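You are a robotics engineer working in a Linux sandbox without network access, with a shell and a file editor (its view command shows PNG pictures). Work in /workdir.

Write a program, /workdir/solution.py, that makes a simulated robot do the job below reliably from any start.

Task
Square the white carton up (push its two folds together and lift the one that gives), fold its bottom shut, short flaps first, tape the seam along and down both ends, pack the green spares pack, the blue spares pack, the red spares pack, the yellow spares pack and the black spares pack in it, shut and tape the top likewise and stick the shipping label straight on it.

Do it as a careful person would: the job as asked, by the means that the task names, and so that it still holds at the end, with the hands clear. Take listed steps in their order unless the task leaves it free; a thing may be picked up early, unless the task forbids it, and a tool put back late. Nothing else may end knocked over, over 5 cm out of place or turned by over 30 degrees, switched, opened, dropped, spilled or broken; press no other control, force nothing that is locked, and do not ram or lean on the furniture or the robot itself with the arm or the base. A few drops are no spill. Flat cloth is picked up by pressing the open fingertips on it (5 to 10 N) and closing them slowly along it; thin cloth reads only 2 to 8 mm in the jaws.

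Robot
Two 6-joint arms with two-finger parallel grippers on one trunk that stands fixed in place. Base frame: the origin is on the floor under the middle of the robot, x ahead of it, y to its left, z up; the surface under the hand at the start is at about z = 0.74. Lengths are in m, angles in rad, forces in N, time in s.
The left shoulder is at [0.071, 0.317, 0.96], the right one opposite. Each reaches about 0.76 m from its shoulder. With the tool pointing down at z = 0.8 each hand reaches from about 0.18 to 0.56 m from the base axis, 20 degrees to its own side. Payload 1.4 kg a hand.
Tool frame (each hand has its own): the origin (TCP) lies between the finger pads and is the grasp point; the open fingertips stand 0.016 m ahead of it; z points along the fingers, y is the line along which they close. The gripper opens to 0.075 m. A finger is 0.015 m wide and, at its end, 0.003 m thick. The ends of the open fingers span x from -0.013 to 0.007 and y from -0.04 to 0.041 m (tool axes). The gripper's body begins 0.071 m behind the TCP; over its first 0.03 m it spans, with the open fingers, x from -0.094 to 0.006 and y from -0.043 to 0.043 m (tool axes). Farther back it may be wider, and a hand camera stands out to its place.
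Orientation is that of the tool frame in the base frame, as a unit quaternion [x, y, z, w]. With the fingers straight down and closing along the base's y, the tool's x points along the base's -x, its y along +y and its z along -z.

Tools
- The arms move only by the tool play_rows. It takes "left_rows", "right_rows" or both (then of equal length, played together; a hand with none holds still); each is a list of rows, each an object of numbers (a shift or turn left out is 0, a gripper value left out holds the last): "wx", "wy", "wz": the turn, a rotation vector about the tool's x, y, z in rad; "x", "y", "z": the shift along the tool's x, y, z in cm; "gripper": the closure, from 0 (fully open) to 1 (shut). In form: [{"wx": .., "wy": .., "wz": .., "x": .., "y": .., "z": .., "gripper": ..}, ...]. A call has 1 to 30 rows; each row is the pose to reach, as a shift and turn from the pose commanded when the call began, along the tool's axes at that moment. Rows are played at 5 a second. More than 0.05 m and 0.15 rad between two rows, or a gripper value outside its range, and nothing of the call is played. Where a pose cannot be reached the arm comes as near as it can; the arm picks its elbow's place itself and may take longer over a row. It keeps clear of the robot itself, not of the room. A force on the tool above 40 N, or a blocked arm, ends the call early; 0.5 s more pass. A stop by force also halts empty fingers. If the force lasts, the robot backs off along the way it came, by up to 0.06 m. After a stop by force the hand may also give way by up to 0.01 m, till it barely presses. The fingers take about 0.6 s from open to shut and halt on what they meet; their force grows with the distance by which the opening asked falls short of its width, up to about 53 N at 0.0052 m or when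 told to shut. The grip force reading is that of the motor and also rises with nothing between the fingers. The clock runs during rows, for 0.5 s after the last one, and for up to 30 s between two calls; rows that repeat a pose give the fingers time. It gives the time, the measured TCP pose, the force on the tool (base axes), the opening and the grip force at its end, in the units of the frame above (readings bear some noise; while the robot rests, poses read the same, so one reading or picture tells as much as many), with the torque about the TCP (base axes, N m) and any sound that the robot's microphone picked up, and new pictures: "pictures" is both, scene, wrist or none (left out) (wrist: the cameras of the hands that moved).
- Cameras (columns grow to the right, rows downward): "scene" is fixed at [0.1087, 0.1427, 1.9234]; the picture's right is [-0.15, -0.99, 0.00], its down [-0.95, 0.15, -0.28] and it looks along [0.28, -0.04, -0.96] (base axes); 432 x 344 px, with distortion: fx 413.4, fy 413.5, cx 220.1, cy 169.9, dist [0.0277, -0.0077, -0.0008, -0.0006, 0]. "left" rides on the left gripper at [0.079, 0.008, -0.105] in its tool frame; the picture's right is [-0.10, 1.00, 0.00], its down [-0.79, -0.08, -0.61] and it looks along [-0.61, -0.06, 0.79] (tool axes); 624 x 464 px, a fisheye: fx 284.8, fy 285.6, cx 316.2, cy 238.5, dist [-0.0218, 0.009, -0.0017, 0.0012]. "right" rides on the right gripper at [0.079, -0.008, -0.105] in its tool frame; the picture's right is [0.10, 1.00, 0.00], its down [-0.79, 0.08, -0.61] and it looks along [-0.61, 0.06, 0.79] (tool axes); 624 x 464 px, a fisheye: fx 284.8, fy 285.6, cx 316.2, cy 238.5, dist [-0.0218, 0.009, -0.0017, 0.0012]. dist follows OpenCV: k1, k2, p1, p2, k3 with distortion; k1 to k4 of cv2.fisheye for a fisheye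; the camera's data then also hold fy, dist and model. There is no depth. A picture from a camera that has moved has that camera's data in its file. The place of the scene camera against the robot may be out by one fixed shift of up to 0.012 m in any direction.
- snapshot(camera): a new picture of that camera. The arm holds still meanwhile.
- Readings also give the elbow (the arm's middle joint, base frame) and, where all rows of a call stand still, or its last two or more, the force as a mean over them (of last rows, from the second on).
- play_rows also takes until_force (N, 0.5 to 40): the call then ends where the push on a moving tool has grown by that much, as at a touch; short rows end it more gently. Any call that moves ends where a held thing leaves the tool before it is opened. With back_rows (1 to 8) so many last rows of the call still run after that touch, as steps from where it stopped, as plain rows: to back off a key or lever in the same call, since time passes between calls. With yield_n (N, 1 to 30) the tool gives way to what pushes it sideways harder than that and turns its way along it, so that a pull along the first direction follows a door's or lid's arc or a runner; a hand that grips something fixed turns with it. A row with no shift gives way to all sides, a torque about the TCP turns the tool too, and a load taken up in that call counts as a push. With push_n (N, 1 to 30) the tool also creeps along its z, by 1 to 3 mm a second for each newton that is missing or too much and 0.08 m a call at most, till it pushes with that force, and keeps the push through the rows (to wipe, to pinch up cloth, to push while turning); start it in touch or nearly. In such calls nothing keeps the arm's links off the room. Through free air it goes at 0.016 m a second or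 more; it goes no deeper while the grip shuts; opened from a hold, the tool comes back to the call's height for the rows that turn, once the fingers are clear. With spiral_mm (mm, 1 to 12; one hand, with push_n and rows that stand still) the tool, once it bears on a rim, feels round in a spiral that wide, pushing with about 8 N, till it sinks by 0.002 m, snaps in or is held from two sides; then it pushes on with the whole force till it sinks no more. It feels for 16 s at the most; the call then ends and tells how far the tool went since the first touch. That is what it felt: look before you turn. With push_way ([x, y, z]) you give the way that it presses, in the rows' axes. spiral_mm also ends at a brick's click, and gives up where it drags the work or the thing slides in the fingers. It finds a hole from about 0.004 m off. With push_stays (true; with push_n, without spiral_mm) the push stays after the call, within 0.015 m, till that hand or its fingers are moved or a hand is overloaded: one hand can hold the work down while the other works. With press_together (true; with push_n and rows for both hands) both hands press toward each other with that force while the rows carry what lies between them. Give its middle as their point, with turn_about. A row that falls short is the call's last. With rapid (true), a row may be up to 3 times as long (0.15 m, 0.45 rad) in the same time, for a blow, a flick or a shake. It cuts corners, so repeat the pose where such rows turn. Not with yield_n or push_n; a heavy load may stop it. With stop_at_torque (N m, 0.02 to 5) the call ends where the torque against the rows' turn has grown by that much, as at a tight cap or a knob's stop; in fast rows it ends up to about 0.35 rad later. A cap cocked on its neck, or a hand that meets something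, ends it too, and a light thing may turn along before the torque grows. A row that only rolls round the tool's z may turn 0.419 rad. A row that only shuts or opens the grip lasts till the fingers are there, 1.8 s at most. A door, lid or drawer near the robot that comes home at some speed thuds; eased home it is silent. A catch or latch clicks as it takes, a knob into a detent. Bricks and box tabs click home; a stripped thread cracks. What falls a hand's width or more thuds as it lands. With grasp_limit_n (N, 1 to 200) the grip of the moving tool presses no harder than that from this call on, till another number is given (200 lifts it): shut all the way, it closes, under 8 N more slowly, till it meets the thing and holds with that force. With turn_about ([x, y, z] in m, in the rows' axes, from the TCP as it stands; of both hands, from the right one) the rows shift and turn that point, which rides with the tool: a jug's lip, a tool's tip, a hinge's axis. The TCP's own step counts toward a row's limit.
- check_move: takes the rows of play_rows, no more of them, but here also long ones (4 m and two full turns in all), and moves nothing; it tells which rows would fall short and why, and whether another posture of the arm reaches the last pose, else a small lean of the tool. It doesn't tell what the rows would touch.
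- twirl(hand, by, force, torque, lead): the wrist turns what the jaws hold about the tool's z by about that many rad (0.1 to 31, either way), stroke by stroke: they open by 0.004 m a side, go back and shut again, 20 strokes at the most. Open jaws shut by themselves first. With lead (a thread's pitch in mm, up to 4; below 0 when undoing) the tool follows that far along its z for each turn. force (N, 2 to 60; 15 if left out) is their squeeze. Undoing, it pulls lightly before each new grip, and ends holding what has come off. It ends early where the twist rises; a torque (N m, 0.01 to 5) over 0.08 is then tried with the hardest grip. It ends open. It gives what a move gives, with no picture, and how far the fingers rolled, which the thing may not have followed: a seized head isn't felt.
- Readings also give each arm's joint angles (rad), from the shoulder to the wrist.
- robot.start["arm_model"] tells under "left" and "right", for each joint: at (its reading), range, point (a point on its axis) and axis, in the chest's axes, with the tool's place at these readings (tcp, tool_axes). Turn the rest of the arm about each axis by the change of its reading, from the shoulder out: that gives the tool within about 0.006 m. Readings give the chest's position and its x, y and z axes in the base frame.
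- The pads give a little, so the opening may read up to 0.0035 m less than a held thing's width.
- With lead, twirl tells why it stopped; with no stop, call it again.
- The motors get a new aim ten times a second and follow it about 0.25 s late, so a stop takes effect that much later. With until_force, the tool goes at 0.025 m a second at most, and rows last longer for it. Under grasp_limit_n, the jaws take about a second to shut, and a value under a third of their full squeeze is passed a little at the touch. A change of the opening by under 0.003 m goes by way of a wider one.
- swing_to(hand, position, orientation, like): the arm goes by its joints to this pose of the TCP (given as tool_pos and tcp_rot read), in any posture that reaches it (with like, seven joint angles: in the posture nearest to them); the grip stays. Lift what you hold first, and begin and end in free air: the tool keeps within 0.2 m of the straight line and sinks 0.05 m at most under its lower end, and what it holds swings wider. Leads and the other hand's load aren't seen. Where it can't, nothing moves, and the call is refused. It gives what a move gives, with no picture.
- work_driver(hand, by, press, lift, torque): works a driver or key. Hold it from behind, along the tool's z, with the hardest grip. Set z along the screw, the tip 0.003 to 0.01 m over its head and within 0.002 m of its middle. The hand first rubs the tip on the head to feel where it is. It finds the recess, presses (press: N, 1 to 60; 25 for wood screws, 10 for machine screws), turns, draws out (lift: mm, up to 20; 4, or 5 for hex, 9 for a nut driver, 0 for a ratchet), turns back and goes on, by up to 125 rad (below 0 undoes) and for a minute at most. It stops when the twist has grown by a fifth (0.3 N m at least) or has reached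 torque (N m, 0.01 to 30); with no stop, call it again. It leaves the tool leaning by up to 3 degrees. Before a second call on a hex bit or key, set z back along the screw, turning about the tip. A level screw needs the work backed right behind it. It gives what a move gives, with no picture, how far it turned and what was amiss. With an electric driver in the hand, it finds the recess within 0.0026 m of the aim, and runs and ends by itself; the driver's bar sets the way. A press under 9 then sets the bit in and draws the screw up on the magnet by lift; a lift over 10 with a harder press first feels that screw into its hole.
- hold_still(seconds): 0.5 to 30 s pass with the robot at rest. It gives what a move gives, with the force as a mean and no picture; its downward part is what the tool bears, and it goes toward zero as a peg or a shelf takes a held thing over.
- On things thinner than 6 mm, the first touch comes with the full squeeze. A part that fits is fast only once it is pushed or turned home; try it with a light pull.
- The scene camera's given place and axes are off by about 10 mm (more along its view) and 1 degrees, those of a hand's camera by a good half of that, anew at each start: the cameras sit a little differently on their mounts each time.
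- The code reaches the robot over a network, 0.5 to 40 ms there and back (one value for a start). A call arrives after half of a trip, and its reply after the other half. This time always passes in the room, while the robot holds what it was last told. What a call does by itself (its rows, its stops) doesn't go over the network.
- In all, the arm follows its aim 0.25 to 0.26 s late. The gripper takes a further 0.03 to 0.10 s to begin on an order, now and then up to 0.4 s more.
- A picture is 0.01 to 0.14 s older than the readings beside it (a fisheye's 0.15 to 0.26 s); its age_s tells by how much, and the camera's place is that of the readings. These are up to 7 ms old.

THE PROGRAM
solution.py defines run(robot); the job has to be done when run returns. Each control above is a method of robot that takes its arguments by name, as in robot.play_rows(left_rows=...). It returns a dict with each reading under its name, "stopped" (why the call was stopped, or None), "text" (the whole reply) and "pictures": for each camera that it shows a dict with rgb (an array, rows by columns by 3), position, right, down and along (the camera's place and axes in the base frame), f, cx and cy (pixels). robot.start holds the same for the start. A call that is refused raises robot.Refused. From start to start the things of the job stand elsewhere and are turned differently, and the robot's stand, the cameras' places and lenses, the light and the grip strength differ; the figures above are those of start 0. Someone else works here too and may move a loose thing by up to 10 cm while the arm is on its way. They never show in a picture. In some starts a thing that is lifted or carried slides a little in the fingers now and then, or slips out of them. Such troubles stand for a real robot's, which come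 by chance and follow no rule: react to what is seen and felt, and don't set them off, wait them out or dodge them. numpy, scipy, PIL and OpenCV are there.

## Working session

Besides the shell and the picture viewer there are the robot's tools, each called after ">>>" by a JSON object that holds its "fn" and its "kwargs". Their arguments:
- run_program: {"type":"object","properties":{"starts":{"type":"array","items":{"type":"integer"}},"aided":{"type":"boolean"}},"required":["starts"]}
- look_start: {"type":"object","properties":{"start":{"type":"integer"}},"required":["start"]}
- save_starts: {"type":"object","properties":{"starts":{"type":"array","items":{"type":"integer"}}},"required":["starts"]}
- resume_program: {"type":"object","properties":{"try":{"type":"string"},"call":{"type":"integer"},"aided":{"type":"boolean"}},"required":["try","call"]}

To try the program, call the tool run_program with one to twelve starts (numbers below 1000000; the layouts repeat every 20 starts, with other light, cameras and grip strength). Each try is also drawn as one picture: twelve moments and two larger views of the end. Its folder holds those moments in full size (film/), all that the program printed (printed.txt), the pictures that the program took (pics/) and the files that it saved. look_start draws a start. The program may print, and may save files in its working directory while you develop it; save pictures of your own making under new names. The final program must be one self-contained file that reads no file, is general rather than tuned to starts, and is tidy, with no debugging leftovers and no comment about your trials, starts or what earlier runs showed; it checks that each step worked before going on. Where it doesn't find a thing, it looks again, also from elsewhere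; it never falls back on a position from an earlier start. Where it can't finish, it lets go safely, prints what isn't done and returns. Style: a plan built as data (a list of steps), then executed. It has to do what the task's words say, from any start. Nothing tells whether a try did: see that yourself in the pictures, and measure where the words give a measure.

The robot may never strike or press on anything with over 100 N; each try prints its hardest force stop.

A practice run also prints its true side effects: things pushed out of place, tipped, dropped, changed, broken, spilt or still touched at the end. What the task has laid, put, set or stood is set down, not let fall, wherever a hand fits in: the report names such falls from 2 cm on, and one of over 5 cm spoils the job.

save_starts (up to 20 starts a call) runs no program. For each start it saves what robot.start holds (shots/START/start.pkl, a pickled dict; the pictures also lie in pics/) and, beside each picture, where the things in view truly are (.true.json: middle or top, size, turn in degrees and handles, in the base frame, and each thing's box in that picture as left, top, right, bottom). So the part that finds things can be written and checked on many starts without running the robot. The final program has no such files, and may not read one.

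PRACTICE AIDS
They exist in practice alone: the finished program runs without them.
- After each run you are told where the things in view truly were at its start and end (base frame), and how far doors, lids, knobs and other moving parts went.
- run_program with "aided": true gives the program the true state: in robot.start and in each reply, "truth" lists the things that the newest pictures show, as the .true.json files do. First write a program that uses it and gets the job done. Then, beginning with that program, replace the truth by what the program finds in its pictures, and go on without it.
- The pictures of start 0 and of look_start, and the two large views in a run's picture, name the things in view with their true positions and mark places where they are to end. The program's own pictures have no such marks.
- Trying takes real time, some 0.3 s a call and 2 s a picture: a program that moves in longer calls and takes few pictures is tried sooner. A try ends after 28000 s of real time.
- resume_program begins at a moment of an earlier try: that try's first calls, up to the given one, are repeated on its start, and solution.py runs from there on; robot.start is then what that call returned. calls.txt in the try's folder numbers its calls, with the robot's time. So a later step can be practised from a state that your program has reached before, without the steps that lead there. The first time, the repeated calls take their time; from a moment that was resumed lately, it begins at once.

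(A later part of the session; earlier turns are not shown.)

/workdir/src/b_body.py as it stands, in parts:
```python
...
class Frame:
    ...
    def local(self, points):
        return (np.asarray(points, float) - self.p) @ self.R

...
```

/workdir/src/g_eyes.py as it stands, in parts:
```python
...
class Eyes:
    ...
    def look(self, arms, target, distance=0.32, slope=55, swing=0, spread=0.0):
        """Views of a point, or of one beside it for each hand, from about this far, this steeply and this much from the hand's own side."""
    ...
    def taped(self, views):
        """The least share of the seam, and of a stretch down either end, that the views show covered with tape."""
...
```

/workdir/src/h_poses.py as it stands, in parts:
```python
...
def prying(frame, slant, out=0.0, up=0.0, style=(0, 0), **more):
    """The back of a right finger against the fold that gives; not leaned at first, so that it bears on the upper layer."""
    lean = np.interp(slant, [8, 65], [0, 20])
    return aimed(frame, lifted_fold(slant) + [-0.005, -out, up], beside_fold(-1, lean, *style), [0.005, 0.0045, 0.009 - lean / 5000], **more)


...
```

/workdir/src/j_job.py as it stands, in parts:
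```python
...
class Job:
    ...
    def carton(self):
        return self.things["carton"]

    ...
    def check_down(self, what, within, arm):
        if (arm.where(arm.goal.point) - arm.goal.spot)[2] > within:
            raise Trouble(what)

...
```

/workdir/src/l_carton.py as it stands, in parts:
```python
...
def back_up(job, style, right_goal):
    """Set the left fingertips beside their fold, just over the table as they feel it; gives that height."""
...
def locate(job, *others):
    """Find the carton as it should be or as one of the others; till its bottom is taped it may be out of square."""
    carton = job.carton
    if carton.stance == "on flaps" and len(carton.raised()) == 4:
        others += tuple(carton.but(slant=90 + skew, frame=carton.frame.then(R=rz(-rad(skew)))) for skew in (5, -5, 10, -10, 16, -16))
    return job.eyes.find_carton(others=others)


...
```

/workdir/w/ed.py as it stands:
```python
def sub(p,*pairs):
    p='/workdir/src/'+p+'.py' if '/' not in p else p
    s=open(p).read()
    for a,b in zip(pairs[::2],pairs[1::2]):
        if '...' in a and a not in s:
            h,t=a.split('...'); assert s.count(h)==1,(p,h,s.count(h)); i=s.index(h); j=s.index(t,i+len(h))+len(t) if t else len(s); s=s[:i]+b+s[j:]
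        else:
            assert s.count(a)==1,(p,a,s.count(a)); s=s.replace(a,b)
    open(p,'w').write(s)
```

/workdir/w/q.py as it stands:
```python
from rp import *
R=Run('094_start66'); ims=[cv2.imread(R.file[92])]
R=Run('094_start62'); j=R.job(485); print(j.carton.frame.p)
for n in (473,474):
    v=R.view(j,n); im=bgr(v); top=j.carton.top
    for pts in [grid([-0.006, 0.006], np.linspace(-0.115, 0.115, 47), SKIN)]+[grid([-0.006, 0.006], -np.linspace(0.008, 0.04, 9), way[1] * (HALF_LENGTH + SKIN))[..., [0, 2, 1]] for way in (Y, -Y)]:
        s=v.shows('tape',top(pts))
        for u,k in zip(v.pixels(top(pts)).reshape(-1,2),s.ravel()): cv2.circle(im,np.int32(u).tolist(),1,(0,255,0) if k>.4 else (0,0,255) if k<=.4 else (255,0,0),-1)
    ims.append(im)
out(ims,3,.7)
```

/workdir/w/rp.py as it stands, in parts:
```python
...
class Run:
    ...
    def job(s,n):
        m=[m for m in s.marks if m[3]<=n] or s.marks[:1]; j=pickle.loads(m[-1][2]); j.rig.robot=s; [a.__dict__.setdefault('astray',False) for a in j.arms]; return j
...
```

View /workdir/w/a.png

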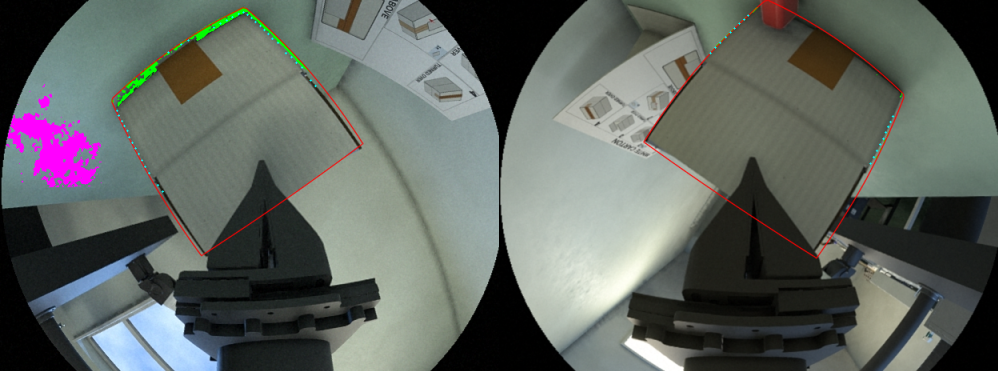

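```bash
cd /workdir/w; rm a.png; sed -i 's/(473,474)/(476,477)/' q.py; python q.py
```

```text
[ 0.486 -0.091  0.74 ]
```

View /workdir/w/a.png

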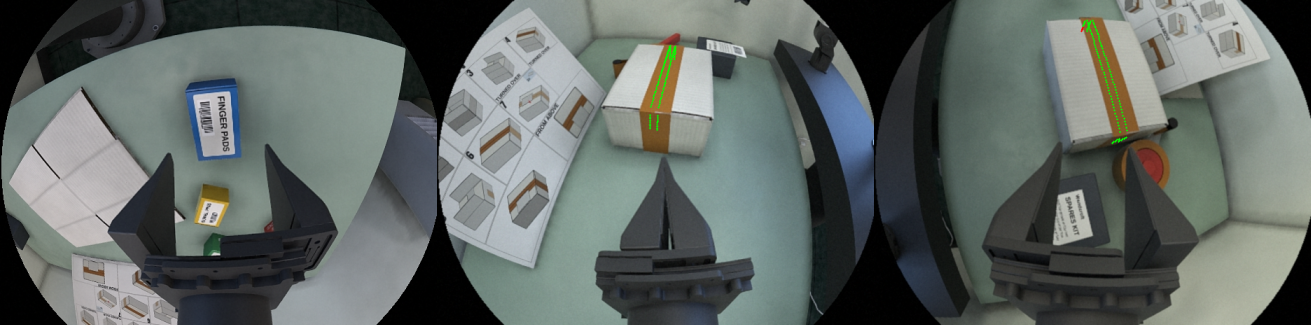

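```bash
cd /workdir/w; cat > e5.py <<'E'
from ed import sub
sub('j_job','''for up in (LIFT, 0)]}, speed=0.08)
''','''for up in (LIFT, 0)]}, speed=0.08)
        self.check_down(f"the {arm.hand} hand has not got down round the {name}", 0.009, arm)
''')
sub('l_carton','''    level, peak = back_up(job, styles[0], prying(frame, 2, 0.015, 0, styles[1])), 30 if job.retrying else 27
    for way in ([(2, 2), (2, 6)], [(5, 14), (5, peak)], [(8, peak),''','''    level = back_up(job, styles[0], prying(frame, 2, 0.015, 0, styles[1]))
    for way in ([(2, 2), (2, 6)], [(5, 14), (5, 27)], [(8, 27),''',
'''def tape_seam(job, station):''','''def is_taped(job):
    """Look, if need be also from farther round its ends, whether the carton's seam is taped."""
    eyes = job.eyes
    return eyes.taped(locate(job)) > TAPED or eyes.taped(eyes.look(job.arms, job.carton.top.p, 0.3, 45, 50, HALF_LENGTH)) > TAPED


def tape_seam(job, station):''','if job.eyes.taped(locate(job)) > TAPED:','if is_taped(job):','if job.eyes.taped(locate(job)) <= TAPED:','if not is_taped(job):')
E
python e5.py; cat > q.py <<'E'
from rp import *
for r,n in (('094_start62',485),('094_start62',270),('094_start67',238)):
    j=Run(r).job(n); j.planner.go=lambda goals:print([j.carton.top.local(g.spot).round(2) for g in goals.values()]); j.eyes.view=lambda a:0
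    j.eyes.look(j.arms, j.carton.top.p, 0.3, 45, 50, HALF_LENGTH)
E
python q.py; time python dry2.py | cut -c1-420 | awk 'NR%2==1{print} NR%2==0{n=split($0,a,";"); s=""; for(i=1;i<=n;i++) if(a[i]~/ -0\.|draw_out/) s=s a[i] ";"; if(s) print "    " s}' | cut -c1-200
```

```text
[array([-0.02,  0.33,  0.21]), array([-0.14, -0.17,  0.31])]
[array([-0.02,  0.33,  0.21]), array([-0.16, -0.18,  0.34])]
[array([-0.03,  0.33,  0.21]), array([-0.08, -0.27,  0.25])]
0:s(44,4,0) t(42,0,0) b(45,-6,4) p(44,8,0) t(47,-10,0) l(42,0,0) G(34,-27,-70) spare 0.022 DONE sim 894 calls 343 cpu 31
       fold_long_flap:216 r box -0.013;
1:s(42,0,0) t(42,0,0) b(45,-6,4) p(44,8,0) t(47,-10,0) l(42,0,0) G(26,-37,-100) spare 0.058 DONE sim 866 calls 341 cpu 26
       fold_long_flap:216 r box -0.013;
2: [2 20s sim 14]s(42,8,0) t(40,4,0) b(47,-4,10) p(44,8,0) t(49,-8,4) l(48,8,0) G(50,-39,60) spare 0.002 DONE sim 896 calls 340 cpu 50
     fold_long_flap:216 r box -0.013; clamp:106 l m -0.002;
3:s(44,4,0) t(42,0,0) b(47,-4,10) p(44,8,0) t(49,-10,0) l(48,8,0) G(26,-22,-100) spare 0.050 DONE sim 888 calls 338 cpu 30
       fold_long_flap:216 r box -0.013;
4:s(42,0,0) t(42,0,0) b(45,-6,4) p(44,8,0) t(47,-10,0) l(42,0,0) G(31,-33,-100) spare 0.037 DONE sim 862 calls 330 cpu 24
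       fold_long_flap:216 r box -0.013;
5:s(42,0,0) t(42,0,0) b(47,-4,10) p(44,8,0) t(49,-10,0) l(36,0,0) G(55,-30,-80) spare 0.015 DONE sim 848 calls 325 cpu 34
       fold_long_flap:216 r box -0.013;
6:s(44,4,0) t(42,0,0) b(45,-2,10) p(42,8,0) t(49,-10,0) l(42,4,0) G(32,-22,-100) spare 0.017 DONE sim 873 calls 344 cpu 29
       fold_long_flap:216 r box -0.013;
7:s(44,4,0) t(42,0,0) b(45,-6,4) p(44,8,0) t(47,-10,0) l(42,0,0) G(35,-30,-80) spare 0.026 DONE sim 903 calls 343 cpu 35
       fold_long_flap:216 r box -0.013; lay_label:21 r hit -0.002; lay_label:22 r hit -0.0;
8:s(44,8,0) t(42,0,0) b(45,-6,4) p(42,8,0) t(45,-8,0) l(42,0,0) G(46,-39,60) spare 0.001 DONE sim 873 calls 329 cpu 43
       fold_long_flap:216 r box -0.013;
9:s(44,4,0) t(40,0,0) b(45,-6,4) p(44,8,0) t(45,-8,0) l(42,8,0) G(26,-19,-80) spare 0.022 DONE sim 861 calls 334 cpu 37
       fold_long_flap:216 r box -0.013; unclamp:111 r hit -0.01;
10:s(42,0,0) t(42,0,0) b(45,-6,4) p(44,8,0) t(47,-10,0) l(42,0,0) G(25,-30,-80) spare 0.038 DONE sim 949 calls 366 cpu 25
       fold_long_flap:216 r box -0.013; lay_label:21 r hit -0.003;
11:s(42,0,0) t(42,0,0) b(45,-6,4) p(44,8,0) t(47,-10,0) l(42,0,0) G(37,-39,-100) spare 0.035 DONE sim 863 calls 337 cpu 23
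       fold_long_flap:216 r box -0.013;
12:s(42,0,0) t(42,0,0) b(45,-6,4) p(44,8,0) t(47,-10,0) l(42,0,0) G(37,-40,-100) spare 0.036 DONE sim 890 calls 351 cpu 25
       fold_long_flap:216 r box -0.013;
13:s(40,0,0) t(42,0,0) b(45,-6,4) p(44,8,0) t(47,-10,0) l(42,0,0) G(26,-37,-100) spare 0.046 DONE sim 826 calls 327 cpu 19
       fold_long_flap:216 r box -0.013;
14:s(42,0,0) t(42,0,0) b(45,-6,4) p(44,8,0) t(47,-10,0) l(48,4,0) G(44,-39,-100) spare 0.035 DONE sim 917 calls 353 cpu 24
       fold_long_flap:216 r box -0.013; lay_label:23 r hit -0.002;
15: [2 18s sim 11]s(44,4,0) t(42,0,0) b(47,-4,10) p(44,8,0) t(47,-10,0) l(45,8,0) G(29,-19,-80) spare 0.021 DONE sim 858 calls 324 cpu 40
     fold_long_flap:216 r box -0.013;
16:s(44,4,0) t(42,0,0) b(45,-6,4) p(44,8,0) t(47,-10,0) l(42,0,0) G(32,-25,-70) spare 0.022 DONE sim 951 calls 360 cpu 33
       fold_long_flap:216 r box -0.013;
17:s(42,0,0) t(42,0,0) b(45,-6,4) p(44,8,0) t(47,-10,0) l(42,0,0) G(47,-37,-130) spare 0.037 DONE sim 855 calls 332 cpu 25
       fold_long_flap:216 r box -0.013;
18:s(42,0,0) t(42,0,0) b(45,-6,4) p(44,8,0) t(47,-10,0) l(42,0,0) G(26,-33,-100) spare 0.060 DONE sim 839 calls 324 cpu 25
     fold_long_flap:216 r box -0.013;
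real	4m50.083s
user	9m30.681s
sys	0m4.140s
```

>>> {"fn": "run_program", "kwargs": {"starts": [57,61,65,67,68,69,70,71,72,73,75,79], "aided": true}}

```text
start 57: the program ran to its end; ended at 1097 s after 547 calls; force stops 0; side effects: none; picture: runs/096_start57/film.png
truly, at the start (base frame, m): white carton middle [0.391, 0.057, 0.742], turned -82.0 degrees; spares pack middle [0.561, 0.27, 0.76], turned 7.0 degrees; white carton inside top [0.347, 0.05, 0.828], turned -82.0 degrees; spares pack middle [0.33, 0.349, 0.756], turned 180.0 degrees; spares pack middle [0.537, 0.373, 0.753], turned 146.0 degrees; spares pack middle [0.471, 0.262, 0.755], turned 79.0 degrees; spares pack middle [0.353, 0.268, 0.752], turned 124.0 degrees; shipping label middle [0.667, -0.457, 0.815], turned -125.0 degrees; white carton front bottom flap middle [0.298, 0.043, 0.742], turned to 0.0 degrees (shut 90.0, open 0.0); white carton left bottom flap middle [0.297, 0.078, 0.749], turned to 0.0 degrees (shut 90.0, open 0.0); white carton back bottom flap middle [0.323, -0.125, 0.752], turned to 0.0 degrees (shut 90.0, open 0.0); white carton left wall middle [0.386, 0.092, 0.749], turned to 2.0 degrees (shut 90.0, open 0.0); white carton back wall middle [0.416, -0.111, 0.752], turned to 178.0 degrees (shut 90.0, open 0.0); white carton left top flap middle [0.475, 0.105, 0.749], turned to 0.0 degrees (shut 90.0, open 0.0); white carton front top flap middle [0.484, 0.071, 0.742], turned to 0.0 degrees (shut 90.0, open 0.0); white carton back top flap middle [0.509, -0.097, 0.752], turned to 0.0 degrees (shut 90.0, open 0.0)
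truly, at the end (base frame, m): white carton middle [0.511, 0.004, 0.792], turned -91.0 degrees; shipping label middle [0.39, 0.0, 0.845], turned -2.0 degrees; red tape gun middle [0.472, -0.305, 0.769], turned 1.0 degrees; white carton left wall middle [0.427, 0.125, 0.792], turned to 88.2 degrees (shut 90.0, open 0.0); white carton right wall middle [0.421, -0.119, 0.792], turned to 88.2 degrees (shut 90.0, open 0.0); white carton left top flap middle [0.427, 0.082, 0.839], turned to 89.9 degrees (shut 90.0, open 0.0); white carton right top flap middle [0.421, -0.076, 0.839], turned to 89.9 degrees (shut 90.0, open 0.0); white carton back top flap middle [0.38, 0.002, 0.843], turned to 90.1 degrees (shut 90.0, open 0.0); white carton back wall middle [0.337, 0.003, 0.792], turned to 91.8 degrees (shut 90.0, open 0.0); white carton front top flap middle [0.468, 0.005, 0.843], turned to 90.1 degrees (shut 90.0, open 0.0)
truly, parts that move: white carton front bottom flap turns from 90 (shut) to 0 (open) degrees: 0 at the start, -1.1 to 90.3 on the way, 90 at the end; white carton left bottom flap turns from 90 (shut) to 0 (open) degrees: 0 at the start, -0.4 to 132.5 on the way, 89.7 at the end; white carton back bottom flap turns from 90 (shut) to 0 (open) degrees: 0 at the start, 0 to 90.3 on the way, 90 at the end; white carton left wall turns from 90 (shut) to 0 (open) degrees: 2 at the start, 2 to 102.6 on the way, 88.2 at the end; white carton back wall turns from 90 (shut) to 0 (open) degrees: 178 at the start, 47.8 to 178 on the way, 91.8 at the end; white carton left top flap turns from 90 (shut) to 0 (open) degrees: 0 at the start, -0.6 to 126.2 on the way, 89.9 at the end; white carton front top flap turns from 90 (shut) to 0 (open) degrees: 0 at the start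, -4 to 90.3 on the way, 90.1 at the end; white carton back top flap turns from 90 (shut) to 0 (open) degrees: 0 at the start, -0.7 to 90.3 on the way, 90.1 at the end
55 77 88 129 175 186 199 212 240 276 287 298 317 333 351 368 394 407 420 448 484 495 523 532 546 547 t 1096.5 real 1143

start 61: the program ran to its end; ended at 544 s after 219 calls; force stops 0; side effects: none; picture: runs/096_start61/film.png
truly, at the start (base frame, m): white carton middle [0.266, 0.048, 0.742], turned -90.0 degrees; spares pack middle [0.5, 0.417, 0.76], turned -126.0 degrees; white carton inside top [0.221, 0.048, 0.828], turned -90.0 degrees; spares pack middle [0.283, 0.449, 0.756], turned -109.0 degrees; spares pack middle [0.261, 0.292, 0.753], turned 172.0 degrees; spares pack middle [0.43, 0.3, 0.755], turned 39.0 degrees; spares pack middle [0.485, 0.146, 0.752], turned -167.0 degrees; shipping label middle [0.52, -0.534, 0.815], turned -117.0 degrees; white carton left wall middle [0.266, 0.083, 0.749], turned to 2.0 degrees (shut 90.0, open 0.0); white carton front top flap middle [0.36, 0.048, 0.742], turned to 0.0 degrees (shut 90.0, open 0.0); white carton left top flap middle [0.356, 0.083, 0.749], turned to 0.0 degrees (shut 90.0, open 0.0); white carton front bottom flap middle [0.172, 0.048, 0.742], turned to 0.0 degrees (shut 90.0, open 0.0); white carton back wall middle [0.267, -0.122, 0.752], turned to 178.0 degrees (shut 90.0, open 0.0); white carton left bottom flap middle [0.176, 0.083, 0.749], turned to 0.0 degrees (shut 90.0, open 0.0); white carton back top flap middle [0.36, -0.122, 0.752], turned to 0.0 degrees (shut 90.0, open 0.0); white carton back bottom flap middle [0.173, -0.122, 0.752], turned to 0.0 degrees (shut 90.0, open 0.0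)
truly, at the end (base frame, m): spares pack middle [0.576, 0.447, 0.76], turned -61.0 degrees; white carton inside top [0.304, 0.047, 0.828], turned -89.0 degrees; spares pack middle [0.283, 0.449, 0.756], turned -109.0 degrees; spares pack middle [0.261, 0.292, 0.753], turned 172.0 degrees; spares pack middle [0.553, 0.324, 0.755], turned 30.0 degrees; spares pack middle [0.478, 0.424, 0.752], turned -179.0 degrees; shipping label middle [0.52, -0.534, 0.815], turned -117.0 degrees; white carton left bottom flap middle [0.258, 0.081, 0.749], turned to 0.0 degrees (shut 90.0, open 0.0); white carton back bottom flap middle [0.259, -0.124, 0.752], turned to 0.0 degrees (shut 90.0, open 0.0); white carton left wall middle [0.348, 0.083, 0.749], turned to 2.0 degrees (shut 90.0, open 0.0); white carton front bottom flap middle [0.255, 0.045, 0.742], turned to 0.0 degrees (shut 90.0, open 0.0); white carton back wall middle [0.353, -0.122, 0.752], turned to 178.0 degrees (shut 90.0, open 0.0); white carton left top flap middle [0.438, 0.084, 0.749], turned to 0.0 degrees (shut 90.0, open 0.0); white carton front top flap middle [0.443, 0.049, 0.742], turned to 0.2 degrees (shut 90.0, open 0.0); white carton back top flap middle [0.446, -0.12, 0.752], turned to 0.0 degrees (shut 90.0, open 0.0)
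truly, parts that move: white carton left wall turns from 90 (shut) to 0 (open) degrees: 2 at the start, 2 to 2 on the way, 2 at the end; white carton front top flap turns from 90 (shut) to 0 (open) degrees: 0 at the start, 0 to 0.2 on the way, 0.2 at the end; white carton left top flap turns from 90 (shut) to 0 (open) degrees: 0 at the start, 0 to 0 on the way, 0 at the end; white carton front bottom flap turns from 90 (shut) to 0 (open) degrees: 0 at the start, 0 to 0 on the way, 0 at the end; white carton back wall turns from 90 (shut) to 0 (open) degrees: 178 at the start, 178 to 178 on the way, 178 at the end; white carton left bottom flap turns from 90 (shut) to 0 (open) degrees: 0 at the start, 0 to 0 on the way, 0 at the end; white carton back top flap turns from 90 (shut) to 0 (open) degrees: 0 at the start, 0 to 0 on the way, 0 at the end; white carton back bottom flap turns from 90 (shut) to 0 (open) degrees: 0 at the start, 0 to 0 on the way, 0 at the end
54 72 83 114 TROUBLE 139 4 the carton is not to be seen as it should be (flat)
TROUBLE 155 4 the carton is not to be seen as it should be (flat)
TROUBLE 171 4 the carton is not to be seen as it should be (flat)
TROUBLE 187 4 the carton is not to be seen as it should be (flat)
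TROUBLE 203 4 the carton is not to be seen as it should be (flat)

 ['square_up:75', 'pry_open:49', 'find_tube:9', 'find_carton:153'] Trouble('the carton is not to be seen as it should be (flat)')
t 543.5 real 766

start 65: the program ran to its end; ended at 1176 s after 565 calls; force stops 1, the hardest at 40 N; side effects: ship label is still touched; picture: runs/096_start65/film.png
truly, at the start (base frame, m): spares pack middle [0.611, 0.331, 0.76], turned 113.0 degrees; white carton inside top [0.317, 0.139, 0.828], turned -102.0 degrees; spares pack middle [0.429, 0.353, 0.756], turned 57.0 degrees; spares pack middle [0.487, 0.529, 0.753], turned 34.0 degrees; spares pack middle [0.517, 0.347, 0.755], turned 99.0 degrees; spares pack middle [0.298, 0.328, 0.752], turned 51.0 degrees; shipping label middle [0.392, -0.433, 0.815], turned -80.0 degrees; white carton back bottom flap middle [0.234, -0.017, 0.752], turned to 0.0 degrees (shut 90.0, open 0.0); white carton back wall middle [0.326, -0.036, 0.752], turned to 178.0 degrees (shut 90.0, open 0.0); white carton back top flap middle [0.418, -0.055, 0.752], turned to 0.0 degrees (shut 90.0, open 0.0); white carton front bottom flap middle [0.268, 0.149, 0.742], turned to 0.0 degrees (shut 90.0, open 0.0); white carton left bottom flap middle [0.279, 0.183, 0.749], turned to 0.0 degrees (shut 90.0, open 0.0); white carton left wall middle [0.367, 0.165, 0.749], turned to 2.0 degrees (shut 90.0, open 0.0); white carton front top flap middle [0.452, 0.111, 0.742], turned to 0.0 degrees (shut 90.0, open 0.0); white carton left top flap middle [0.456, 0.146, 0.749], turned to 0.0 degrees (shut 90.0, open 0.0); red tape gun middle [0.413, -0.256, 0.769], turned 2.0 degrees
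truly, at the end (base frame, m): white carton middle [0.491, 0.004, 0.792], turned -91.0 degrees; shipping label middle [0.319, -0.333, 0.975], turned 110.0 degrees; white carton right top flap middle [0.402, -0.075, 0.839], turned to 89.9 degrees (shut 90.0, open 0.0); white carton right wall middle [0.401, -0.118, 0.792], turned to 88.7 degrees (shut 90.0, open 0.0); label feeder middle [0.418, -0.429, 0.777], turned -80.0 degrees; white carton left wall middle [0.408, 0.126, 0.792], turned to 88.7 degrees (shut 90.0, open 0.0); white carton left top flap middle [0.407, 0.083, 0.839], turned to 89.9 degrees (shut 90.0, open 0.0); white carton back top flap middle [0.361, 0.003, 0.843], turned to 90.2 degrees (shut 90.0, open 0.0); white carton back wall middle [0.318, 0.004, 0.792], turned to 91.3 degrees (shut 90.0, open 0.0); white carton front top flap middle [0.448, 0.005, 0.843], turned to 90.2 degrees (shut 90.0, open 0.0); red tape gun middle [0.578, -0.392, 0.769], turned -80.0 degrees
truly, parts that move: white carton back bottom flap turns from 90 (shut) to 0 (open) degrees: 0 at the start, 0 to 90.3 on the way, 90 at the end; white carton back wall turns from 90 (shut) to 0 (open) degrees: 178 at the start, 45.4 to 178 on the way, 91.3 at the end; white carton back top flap turns from 90 (shut) to 0 (open) degrees: 0 at the start, 0 to 90.3 on the way, 90.2 at the end; white carton front bottom flap turns from 90 (shut) to 0 (open) degrees: 0 at the start, -1.2 to 90.3 on the way, 90 at the end; white carton left bottom flap turns from 90 (shut) to 0 (open) degrees: 0 at the start, 0 to 131.7 on the way, 89.7 at the end; white carton left wall turns from 90 (shut) to 0 (open) degrees: 2 at the start, 2 to 103.7 on the way, 88.7 at the end; white carton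 front top flap turns from 90 (shut) to 0 (open) degrees: 0 at the start, -5.8 to 90.3 on the way, 90.2 at the end; white carton left top flap turns from 90 (shut) to 0 (open) degrees: 0 at the start, -0.1 to 126.2 on the way, 89.9 at the end
54 75 86 107 163 174 187 200 229 265 276 287 317 333 349 366 382 395 TROUBLE 400 18 the carton was not where it had been
416 441 476 484 TROUBLE 493 22 the move was stopped: stopped in row 21 (right hand): the force on the tool passed its limit at 40 N (the readings are from after the stop); the commanded pose is now the measured one
TROUBLE 509 22 the feeder is not to be seen
TROUBLE 523 22 the feeder is not to be seen
TROUBLE 537 22 the feeder is not to be seen
TROUBLE 551 22 the feeder is not to be seen

 ['lay_label:17', 'find:95'] Trouble('the feeder is not to be seen')
t 1175.8 real 1306

start 67: the program ran to its end; ended at 1132 s after 558 calls; force stops 0; side effects: none; picture: runs/096_start67/film.png
truly, at the start (base frame, m): white carton middle [0.449, 0.142, 0.742], turned -88.0 degrees; spares pack middle [0.524, 0.335, 0.76], turned -82.0 degrees; white carton inside top [0.404, 0.14, 0.828], turned -88.0 degrees; spares pack middle [0.687, 0.169, 0.756], turned -109.0 degrees; spares pack middle [0.721, 0.377, 0.753], turned -85.0 degrees; spares pack middle [0.418, 0.417, 0.755], turned 96.0 degrees; spares pack middle [0.531, 0.447, 0.752], turned -174.0 degrees; shipping label middle [0.538, -0.437, 0.815], turned -89.0 degrees; white carton back bottom flap middle [0.36, -0.031, 0.752], turned to 0.0 degrees (shut 90.0, open 0.0); white carton left bottom flap middle [0.358, 0.174, 0.749], turned to 0.0 degrees (shut 90.0, open 0.0); white carton back wall middle [0.454, -0.028, 0.752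], turned to 178.0 degrees (shut 90.0, open 0.0); white carton left wall middle [0.448, 0.177, 0.749], turned to 2.0 degrees (shut 90.0, open 0.0); white carton front bottom flap middle [0.355, 0.139, 0.742], turned to 0.0 degrees (shut 90.0, open 0.0); white carton left top flap middle [0.538, 0.18, 0.749], turned to 0.0 degrees (shut 90.0, open 0.0); white carton front top flap middle [0.543, 0.145, 0.742], turned to 0.0 degrees (shut 90.0, open 0.0); white carton back top flap middle [0.548, -0.025, 0.752], turned to 0.0 degrees (shut 90.0, open 0.0)
truly, at the end (base frame, m): white carton middle [0.514, 0.044, 0.792], turned -91.0 degrees; shipping label middle [0.384, 0.045, 0.845], turned -2.0 degrees; white carton left top flap middle [0.431, 0.121, 0.839], turned to 89.9 degrees (shut 90.0, open 0.0); white carton left wall middle [0.43, 0.164, 0.792], turned to 87.8 degrees (shut 90.0, open 0.0); white carton back top flap middle [0.384, 0.04, 0.843], turned to 90.1 degrees (shut 90.0, open 0.0); white carton right wall middle [0.425, -0.079, 0.792], turned to 87.8 degrees (shut 90.0, open 0.0); red tape gun middle [0.513, -0.258, 0.769], turned 3.0 degrees; white carton back wall middle [0.341, 0.041, 0.792], turned to 92.2 degrees (shut 90.0, open 0.0); white carton right top flap middle [0.424, -0.036, 0.839], turned to 89.9 degrees (shut 90.0, open 0.0); white carton front top flap middle [0.471, 0.045, 0.843], turned to 90.1 degrees (shut 90.0, open 0.0); label feeder middle [0.564, -0.437, 0.777], turned -89.0 degrees
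truly, parts that move: white carton back bottom flap turns from 90 (shut) to 0 (open) degrees: 0 at the start, 0 to 90.3 on the way, 90 at the end; white carton left bottom flap turns from 90 (shut) to 0 (open) degrees: 0 at the start, -1.3 to 130.4 on the way, 89.7 at the end; white carton back wall turns from 90 (shut) to 0 (open) degrees: 178 at the start, 45 to 178 on the way, 92.2 at the end; white carton left wall turns from 90 (shut) to 0 (open) degrees: 2 at the start, 2 to 104.2 on the way, 87.8 at the end; white carton front bottom flap turns from 90 (shut) to 0 (open) degrees: 0 at the start, -0.6 to 90.3 on the way, 90 at the end; white carton left top flap turns from 90 (shut) to 0 (open) degrees: 0 at the start, -0.2 to 121.8 on the way, 89.9 at the end; white carton front top flap turns from 90 (shut) to 0 (open) degrees: 0 at the start, -0.1 to 90.3 on the way, 90.1 at the end; white carton back top flap turns from 90 (shut) to 0 (open) degrees: 0 at the start, 0 to 90.3 on the way, 90.1 at the end
55 74 85 115 162 173 186 199 227 264 275 286 305 341 375 391 407 420 433 461 495 506 534 543 557 558 t 1131.8 real 1190

start 68: the program ran to its end; ended at 1195 s after 587 calls; force stops 0; side effects: none; picture: runs/096_start68/film.png
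truly, at the start (base frame, m): spares pack middle [0.627, 0.457, 0.76], turned -72.0 degrees; white carton inside top [0.455, 0.19, 0.828], turned -90.0 degrees; spares pack middle [0.443, 0.406, 0.756], turned -91.0 degrees; spares pack middle [0.563, 0.341, 0.753], turned -177.0 degrees; spares pack middle [0.49, 0.57, 0.755], turned 68.0 degrees; spares pack middle [0.674, 0.292, 0.752], turned -99.0 degrees; shipping label middle [0.605, -0.355, 0.815], turned -90.0 degrees; white carton back bottom flap middle [0.406, 0.02, 0.752], turned to 0.0 degrees (shut 90.0, open 0.0); white carton left bottom flap middle [0.41, 0.225, 0.749], turned to 0.0 degrees (shut 90.0, open 0.0); white carton back wall middle [0.5, 0.02, 0.752], turned to 178.0 degrees (shut 90.0, open 0.0); white carton front bottom flap middle [0.406, 0.19, 0.742], turned to 0.0 degrees (shut 90.0, open 0.0); white carton left wall middle [0.5, 0.225, 0.749], turned to 2.0 degrees (shut 90.0, open 0.0); red tape gun middle [0.513, -0.206, 0.769], turned 2.0 degrees; white carton back top flap middle [0.594, 0.02, 0.752], turned to 0.0 degrees (shut 90.0, open 0.0); white carton left top flap middle [0.59, 0.225, 0.749], turned to 0.0 degrees (shut 90.0, open 0.0); white carton front top flap middle [0.594, 0.19, 0.742], turned to 0.0 degrees (shut 90.0, open 0.0)
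truly, at the end (base frame, m): white carton middle [0.512, 0.004, 0.792], turned -92.0 degrees; shipping label middle [0.382, 0.005, 0.845], turned -2.0 degrees; white carton left wall middle [0.429, 0.125, 0.792], turned to 87.8 degrees (shut 90.0, open 0.0); white carton right wall middle [0.421, -0.119, 0.792], turned to 87.8 degrees (shut 90.0, open 0.0); white carton left top flap middle [0.429, 0.082, 0.839], turned to 89.9 degrees (shut 90.0, open 0.0); white carton right top flap middle [0.421, -0.075, 0.839], turned to 89.9 degrees (shut 90.0, open 0.0); red tape gun middle [0.513, -0.209, 0.769], turned 3.0 degrees; white carton back top flap middle [0.381, 0.001, 0.843], turned to 90.2 degrees (shut 90.0, open 0.0); white carton back wall middle [0.338, 0.003, 0.792], turned to 92.2 degrees (shut 90.0, open 0.0); white carton front top flap middle [0.469, 0.005, 0.843], turned to 90.1 degrees (shut 90.0, open 0.0); label feeder middle [0.631, -0.355, 0.777], turned -90.0 degrees
truly, parts that move: white carton back bottom flap turns from 90 (shut) to 0 (open) degrees: 0 at the start, 0 to 90.3 on the way, 90 at the end; white carton left bottom flap turns from 90 (shut) to 0 (open) degrees: 0 at the start, -0.4 to 135.3 on the way, 89.7 at the end; white carton back wall turns from 90 (shut) to 0 (open) degrees: 178 at the start, 46.1 to 178 on the way, 92.2 at the end; white carton front bottom flap turns from 90 (shut) to 0 (open) degrees: 0 at the start, -1.3 to 90.3 on the way, 90 at the end; white carton left wall turns from 90 (shut) to 0 (open) degrees: 2 at the start, 2 to 103.9 on the way, 87.8 at the end; white carton back top flap turns from 90 (shut) to 0 (open) degrees: 0 at the start, 0 to 90.3 on the way, 90.2 at the end; white carton left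 top flap turns from 90 (shut) to 0 (open) degrees: 0 at the start, -0.3 to 115.1 on the way, 89.9 at the end; white carton front top flap turns from 90 (shut) to 0 (open) degrees: 0 at the start, -3.6 to 90.3 on the way, 90.1 at the end
55 74 85 TROUBLE 112 3 the move was stopped: stopped in row 10 (left hand): the held thing left the tool; the commanded pose is now the measured one
119 169 180 194 208 236 271 282 293 331 347 363 392 419 433 TROUBLE 441 18 the short flaps do not give
461 489 524 535 563 572 586 587 t 1194.6 real 1279

start 69: the program ran to its end; ended at 1203 s after 552 calls; force stops 0; side effects: none; picture: runs/096_start69/film.png
truly, at the start (base frame, m): white carton middle [0.338, 0.228, 0.742], turned -93.0 degrees; spares pack middle [0.358, 0.436, 0.76], turned 116.0 degrees; white carton inside top [0.294, 0.23, 0.828], turned -93.0 degrees; spares pack middle [0.623, 0.439, 0.756], turned 4.0 degrees; spares pack middle [0.527, 0.545, 0.753], turned 138.0 degrees; spares pack middle [0.331, 0.624, 0.755], turned 76.0 degrees; spares pack middle [0.528, 0.252, 0.752], turned 32.0 degrees; shipping label middle [0.465, -0.347, 0.815], turned -70.0 degrees; white carton back bottom flap middle [0.236, 0.063, 0.752], turned to 0.0 degrees (shut 90.0, open 0.0); white carton back wall middle [0.33, 0.059, 0.752], turned to 178.0 degrees (shut 90.0, open 0.0); white carton back top flap middle [0.424, 0.054, 0.752], turned to 0.0 degrees (shut 90.0, open 0.0); white carton front bottom flap middle [0.245, 0.233, 0.742], turned to 0.0 degrees (shut 90.0, open 0.0); white carton left bottom flap middle [0.25, 0.268, 0.749], turned to 0.0 degrees (shut 90.0, open 0.0); white carton left wall middle [0.34, 0.263, 0.749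], turned to 2.0 degrees (shut 90.0, open 0.0); white carton front top flap middle [0.432, 0.224, 0.742], turned to 0.0 degrees (shut 90.0, open 0.0); red tape gun middle [0.414, -0.156, 0.769], turned 2.0 degrees
truly, at the end (base frame, m): white carton middle [0.511, 0.085, 0.792], turned -90.0 degrees; shipping label middle [0.381, 0.083, 0.845], turned 0.0 degrees; white carton left top flap middle [0.425, 0.162, 0.839], turned to 89.9 degrees (shut 90.0, open 0.0); white carton left wall middle [0.425, 0.206, 0.792], turned to 88.7 degrees (shut 90.0, open 0.0); white carton back top flap middle [0.38, 0.082, 0.843], turned to 90.2 degrees (shut 90.0, open 0.0); label feeder middle [0.49, -0.338, 0.777], turned -70.0 degrees; white carton back wall middle [0.337, 0.082, 0.792], turned to 91.3 degrees (shut 90.0, open 0.0); red tape gun middle [0.419, -0.154, 0.769], turned 2.0 degrees; white carton front top flap middle [0.468, 0.085, 0.843], turned to 90.1 degrees (shut 90.0, open 0.0); white carton right wall middle [0.423, -0.038, 0.792], turned to 88.7 degrees (shut 90.0, open 0.0); white carton right top flap middle [0.423, 0.005, 0.839], turned to 89.9 degrees (shut 90.0, open 0.0)
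truly, parts that move: white carton back bottom flap turns from 90 (shut) to 0 (open) degrees: 0 at the start, -0.1 to 90.3 on the way, 90 at the end; white carton back wall turns from 90 (shut) to 0 (open) degrees: 178 at the start, 45 to 178 on the way, 91.3 at the end; white carton back top flap turns from 90 (shut) to 0 (open) degrees: 0 at the start, 0 to 90.3 on the way, 90.2 at the end; white carton front bottom flap turns from 90 (shut) to 0 (open) degrees: 0 at the start, 0 to 90.3 on the way, 90 at the end; white carton left bottom flap turns from 90 (shut) to 0 (open) degrees: 0 at the start, 0 to 134.8 on the way, 89.7 at the end; white carton left wall turns from 90 (shut) to 0 (open) degrees: 2 at the start, 2 to 105 on the way, 88.7 at the end; white carton front top flap turns from 90 (shut) to 0 (open) degrees: 0 at the start, -3.5 to 90.3 on the way, 90.1 at the end; white carton left top flap turns from 90 (shut) to 0 (open) degrees: 0 at the start, 0 to 115 on the way, 89.9 at the end
55 76 87 109 158 169 182 196 225 266 277 288 307 323 351 380 397 411 424 454 489 500 528 537 551 552 t 1203.2 real 1364

start 70: the program ran to its end; ended at 1292 s after 640 calls; force stops 0; side effects: none; picture: runs/096_start70/film.png
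truly, at the start (base frame, m): spares pack middle [0.359, 0.288, 0.76], turned -14.0 degrees; white carton inside top [0.334, 0.088, 0.828], turned -105.0 degrees; spares pack middle [0.606, 0.267, 0.756], turned -89.0 degrees; spares pack middle [0.566, 0.017, 0.753], turned -98.0 degrees; spares pack middle [0.275, 0.375, 0.755], turned 42.0 degrees; spares pack middle [0.641, 0.06, 0.752], turned 118.0 degrees; shipping label middle [0.45, -0.461, 0.815], turned -114.0 degrees; white carton left bottom flap middle [0.3, 0.133, 0.749], turned to 0.0 degrees (shut 90.0, open 0.0); white carton left wall middle [0.386, 0.11, 0.749], turned to 2.0 degrees (shut 90.0, open 0.0); white carton front bottom flap middle [0.287, 0.1, 0.742], turned to 0.0 degrees (shut 90.0, open 0.0); red tape gun middle [0.413, -0.306, 0.769], turned 2.0 degrees; label feeder middle [0.473, -0.471, 0.777], turned -114.0 degrees; white carton left top flap middle [0.473, 0.086, 0.749], turned to 0.0 degrees (shut 90.0, open 0.0); white carton front top flap middle [0.468, 0.051, 0.742], turned to 0.0 degrees (shut 90.0, open 0.0); white carton back bottom flap middle [0.242, -0.064, 0.752], turned to 0.0 degrees (shut 90.0, open 0.0); white carton right wall middle [0.324, -0.122, 0.745], turned to 2.0 degrees (shut 90.0, open 0.0)
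truly, at the end (base frame, m): white carton middle [0.516, 0.003, 0.792], turned -92.0 degrees; shipping label middle [0.388, 0.004, 0.845], turned -4.0 degrees; red tape gun middle [0.417, -0.306, 0.769], turned 2.0 degrees; white carton right wall middle [0.426, -0.119, 0.792], turned to 87.8 degrees (shut 90.0, open 0.0); white carton left wall middle [0.433, 0.124, 0.792], turned to 87.8 degrees (shut 90.0, open 0.0); label feeder middle [0.473, -0.471, 0.777], turned -114.0 degrees; white carton right top flap middle [0.426, -0.076, 0.839], turned to 89.9 degrees (shut 90.0, open 0.0); white carton left top flap middle [0.433, 0.081, 0.839], turned to 89.9 degrees (shut 90.0, open 0.0); white carton back top flap middle [0.386, 0.001, 0.843], turned to 90.2 degrees (shut 90.0, open 0.0); white carton back wall middle [0.343, 0.002, 0.792], turned to 92.2 degrees (shut 90.0, open 0.0); white carton front top flap middle [0.473, 0.004, 0.843], turned to 90.1 degrees (shut 90.0, open 0.0)
truly, parts that move: white carton left bottom flap turns from 90 (shut) to 0 (open) degrees: 0 at the start, -0.1 to 131.7 on the way, 89.7 at the end; white carton left wall turns from 90 (shut) to 0 (open) degrees: 2 at the start, 2 to 104.3 on the way, 87.8 at the end; white carton front bottom flap turns from 90 (shut) to 0 (open) degrees: 0 at the start, -0.3 to 90.3 on the way, 90 at the end; white carton left top flap turns from 90 (shut) to 0 (open) degrees: 0 at the start, -0.2 to 123.7 on the way, 89.9 at the end; white carton front top flap turns from 90 (shut) to 0 (open) degrees: 0 at the start, -4.6 to 90.3 on the way, 90.1 at the end; white carton back bottom flap turns from 90 (shut) to 0 (open) degrees: 0 at the start, 0 to 90.3 on the way, 90 at the end; white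 carton right wall turns from 90 (shut) to 0 (open) degrees: 2 at the start, 2 to 135 on the way, 87.8 at the end; white carton right top flap turns from 90 (shut) to 0 (open) degrees: -0 at the start, -0.4 to 126.4 on the way, 89.9 at the end
55 76 87 179 225 236 250 263 291 327 338 349 368 403 421 449 483 496 TROUBLE 501 18 the carton was not where it had been
517 542 577 588 616 625 639 640 t 1291.9 real 1332

start 71: the program ran to its end; ended at 1125 s after 558 calls; force stops 0; side effects: none; picture: runs/096_start71/film.png
truly, at the start (base frame, m): white carton middle [0.387, 0.027, 0.742], turned -76.0 degrees; spares pack middle [0.528, 0.239, 0.76], turned -45.0 degrees; white carton inside top [0.343, 0.016, 0.828], turned -76.0 degrees; spares pack middle [0.365, 0.226, 0.756], turned -71.0 degrees; spares pack middle [0.519, 0.378, 0.753], turned 66.0 degrees; spares pack middle [0.413, 0.315, 0.755], turned 174.0 degrees; spares pack middle [0.635, 0.281, 0.752], turned 71.0 degrees; shipping label middle [0.52, -0.524, 0.815], turned -98.0 degrees; white carton front bottom flap middle [0.296, 0.004, 0.742], turned to 0.0 degrees (shut 90.0, open 0.0); white carton left bottom flap middle [0.291, 0.039, 0.749], turned to 0.0 degrees (shut 90.0, open 0.0); white carton back bottom flap middle [0.338, -0.161, 0.752], turned to 0.0 degrees (shut 90.0, open 0.0); white carton left wall middle [0.378, 0.061, 0.749], turned to 2.0 degrees (shut 90.0, open 0.0); white carton back wall middle [0.429, -0.137, 0.752], turned to 178.0 degrees (shut 90.0, open 0.0); white carton front top flap middle [0.478, 0.05, 0.742], turned to 0.0 degrees (shut 90.0, open 0.0); white carton left top flap middle [0.465, 0.084, 0.749], turned to 0.0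 degrees (shut 90.0, open 0.0); white carton back top flap middle [0.52, -0.114, 0.752], turned to 0.0 degrees (shut 90.0, open 0.0)
truly, at the end (base frame, m): white carton middle [0.512, 0.003, 0.792], turned -91.0 degrees; shipping label middle [0.383, 0.004, 0.845], turned -3.0 degrees; white carton left wall middle [0.428, 0.125, 0.792], turned to 88.5 degrees (shut 90.0, open 0.0); red tape gun middle [0.479, -0.362, 0.769], turned 3.0 degrees; white carton right wall middle [0.422, -0.118, 0.792], turned to 88.5 degrees (shut 90.0, open 0.0); white carton left top flap middle [0.428, 0.082, 0.839], turned to 89.9 degrees (shut 90.0, open 0.0); white carton right top flap middle [0.422, -0.075, 0.839], turned to 89.9 degrees (shut 90.0, open 0.0); white carton back top flap middle [0.381, 0.003, 0.843], turned to 90.2 degrees (shut 90.0, open 0.0); white carton back wall middle [0.338, 0.004, 0.792], turned to 91.5 degrees (shut 90.0, open 0.0); label feeder middle [0.545, -0.528, 0.777], turned -98.0 degrees; white carton front top flap middle [0.469, 0.005, 0.843], turned to 90.1 degrees (shut 90.0, open 0.0)
truly, parts that move: white carton front bottom flap turns from 90 (shut) to 0 (open) degrees: 0 at the start, -0.9 to 90.3 on the way, 90 at the end; white carton left bottom flap turns from 90 (shut) to 0 (open) degrees: 0 at the start, -0.2 to 133.9 on the way, 89.7 at the end; white carton back bottom flap turns from 90 (shut) to 0 (open) degrees: 0 at the start, 0 to 90.3 on the way, 90 at the end; white carton left wall turns from 90 (shut) to 0 (open) degrees: 2 at the start, 2 to 103 on the way, 88.5 at the end; white carton back wall turns from 90 (shut) to 0 (open) degrees: 178 at the start, 46.5 to 178 on the way, 91.5 at the end; white carton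 front top flap turns from 90 (shut) to 0 (open) degrees: 0 at the start, -1.8 to 90.3 on the way, 90.1 at the end; white carton left top flap turns from 90 (shut) to 0 (open) degrees: 0 at the start, -0.4 to 126.2 on the way, 89.9 at the end; white carton back top flap turns from 90 (shut) to 0 (open) degrees: 0 at the start, 0 to 90.3 on the way, 90.2 at the end
55 77 88 131 179 190 203 216 245 281 292 303 323 340 358 375 405 418 431 459 495 506 534 543 557 558 t 1125.1 real 1173

start 72: the program ran to its end; ended at 1334 s after 693 calls; force stops 1, the hardest at 40 N; side effects: none; picture: runs/096_start72/film.png
truly, at the start (base frame, m): white carton middle [0.443, 0.034, 0.742], turned -104.0 degrees; spares pack middle [0.336, 0.244, 0.76], turned -137.0 degrees; white carton inside top [0.4, 0.045, 0.828], turned -104.0 degrees; spares pack middle [0.618, 0.227, 0.756], turned -146.0 degrees; spares pack middle [0.673, 0.117, 0.753], turned -49.0 degrees; spares pack middle [0.508, 0.221, 0.755], turned -60.0 degrees; spares pack middle [0.475, 0.342, 0.752], turned -31.0 degrees; shipping label middle [0.563, -0.516, 0.815], turned -123.0 degrees; white carton back bottom flap middle [0.311, -0.108, 0.752], turned to 0.0 degrees (shut 90.0, open 0.0); white carton right bottom flap middle [0.306, -0.143, 0.745], turned to -0.0 degrees (shut 90.0, open 0.0); white carton front bottom flap middle [0.352, 0.057, 0.742], turned to 0.0 degrees (shut 90.0, open 0.0); white carton left bottom flap middle [0.364, 0.09, 0.749], turned to 0.0 degrees (shut 90.0, open 0.0); white carton back wall middle [0.402, -0.13, 0.752], turned to 178.0 degrees (shut 90.0, open 0.0); white carton left wall middle [0.452, 0.069, 0.749], turned to 2.0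 degrees (shut 90.0, open 0.0); white carton back top flap middle [0.493, -0.153, 0.752], turned to 0.0 degrees (shut 90.0, open 0.0); white carton front top flap middle [0.534, 0.012, 0.742], turned to 0.0 degrees (shut 90.0, open 0.0)
truly, at the end (base frame, m): white carton middle [0.516, 0.004, 0.792], turned -92.0 degrees; shipping label middle [0.389, 0.01, 0.845], turned -3.0 degrees; red tape gun middle [0.472, -0.357, 0.769], turned 1.0 degrees; white carton left wall middle [0.433, 0.126, 0.792], turned to 87.8 degrees (shut 90.0, open 0.0); white carton right wall middle [0.425, -0.118, 0.792], turned to 87.8 degrees (shut 90.0, open 0.0); white carton left top flap middle [0.433, 0.082, 0.839], turned to 89.9 degrees (shut 90.0, open 0.0); white carton right top flap middle [0.425, -0.075, 0.839], turned to 89.9 degrees (shut 90.0, open 0.0); white carton back top flap middle [0.385, 0.002, 0.843], turned to 90.1 degrees (shut 90.0, open 0.0); white carton back wall middle [0.342, 0.003, 0.792], turned to 92.2 degrees (shut 90.0, open 0.0); white carton front top flap middle [0.472, 0.005, 0.843], turned to 90.1 degrees (shut 90.0, open 0.0); label feeder middle [0.585, -0.53, 0.777], turned -123.0 degrees
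truly, parts that move: white carton back bottom flap turns from 90 (shut) to 0 (open) degrees: 0 at the start, 0 to 90.3 on the way, 90 at the end; white carton right bottom flap turns from 90 (shut) to 0 (open) degrees: -0 at the start, -0.3 to 131.6 on the way, 89.7 at the end; white carton front bottom flap turns from 90 (shut) to 0 (open) degrees: 0 at the start, -1.4 to 90.3 on the way, 90 at the end; white carton left bottom flap turns from 90 (shut) to 0 (open) degrees: 0 at the start, -0.2 to 135.2 on the way, 89.7 at the end; white carton back wall turns from 90 (shut) to 0 (open) degrees: 178 at the start, 45 to 178 on the way, 92.2 at the end; white carton left wall turns from 90 (shut) to 0 (open) degrees: 2 at the start, 2 to 104.6 on the way, 87.8 at the end; white carton back top flap turns from 90 (shut) to 0 (open) degrees: 0 at the start, -1.9 to 90.3 on the way, 90.1 at the end; white carton front top flap turns from 90 (shut) to 0 (open) degrees: 0 at the start, -2 to 90.3 on the way, 90.1 at the end
55 74 85 TROUBLE 129 3 the move was stopped: stopped in row 5 (left hand): the force on the tool passed its limit at 40 N (the readings are from after the stop); the commanded pose is now the measured one
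173 220 231 244 257 285 TROUBLE 306 9 the move was stopped: the arm would meet the other arm
371 382 393 412 428 455 473 500 514 527 556 TROUBLE 559 20 the carton has crept out of the tape gun's reach
630 641 669 678 692 693 t 1334.3 real 1378

start 73: the program ran to its end; ended at 1061 s after 537 calls; force stops 0; side effects: none; picture: runs/096_start73/film.png
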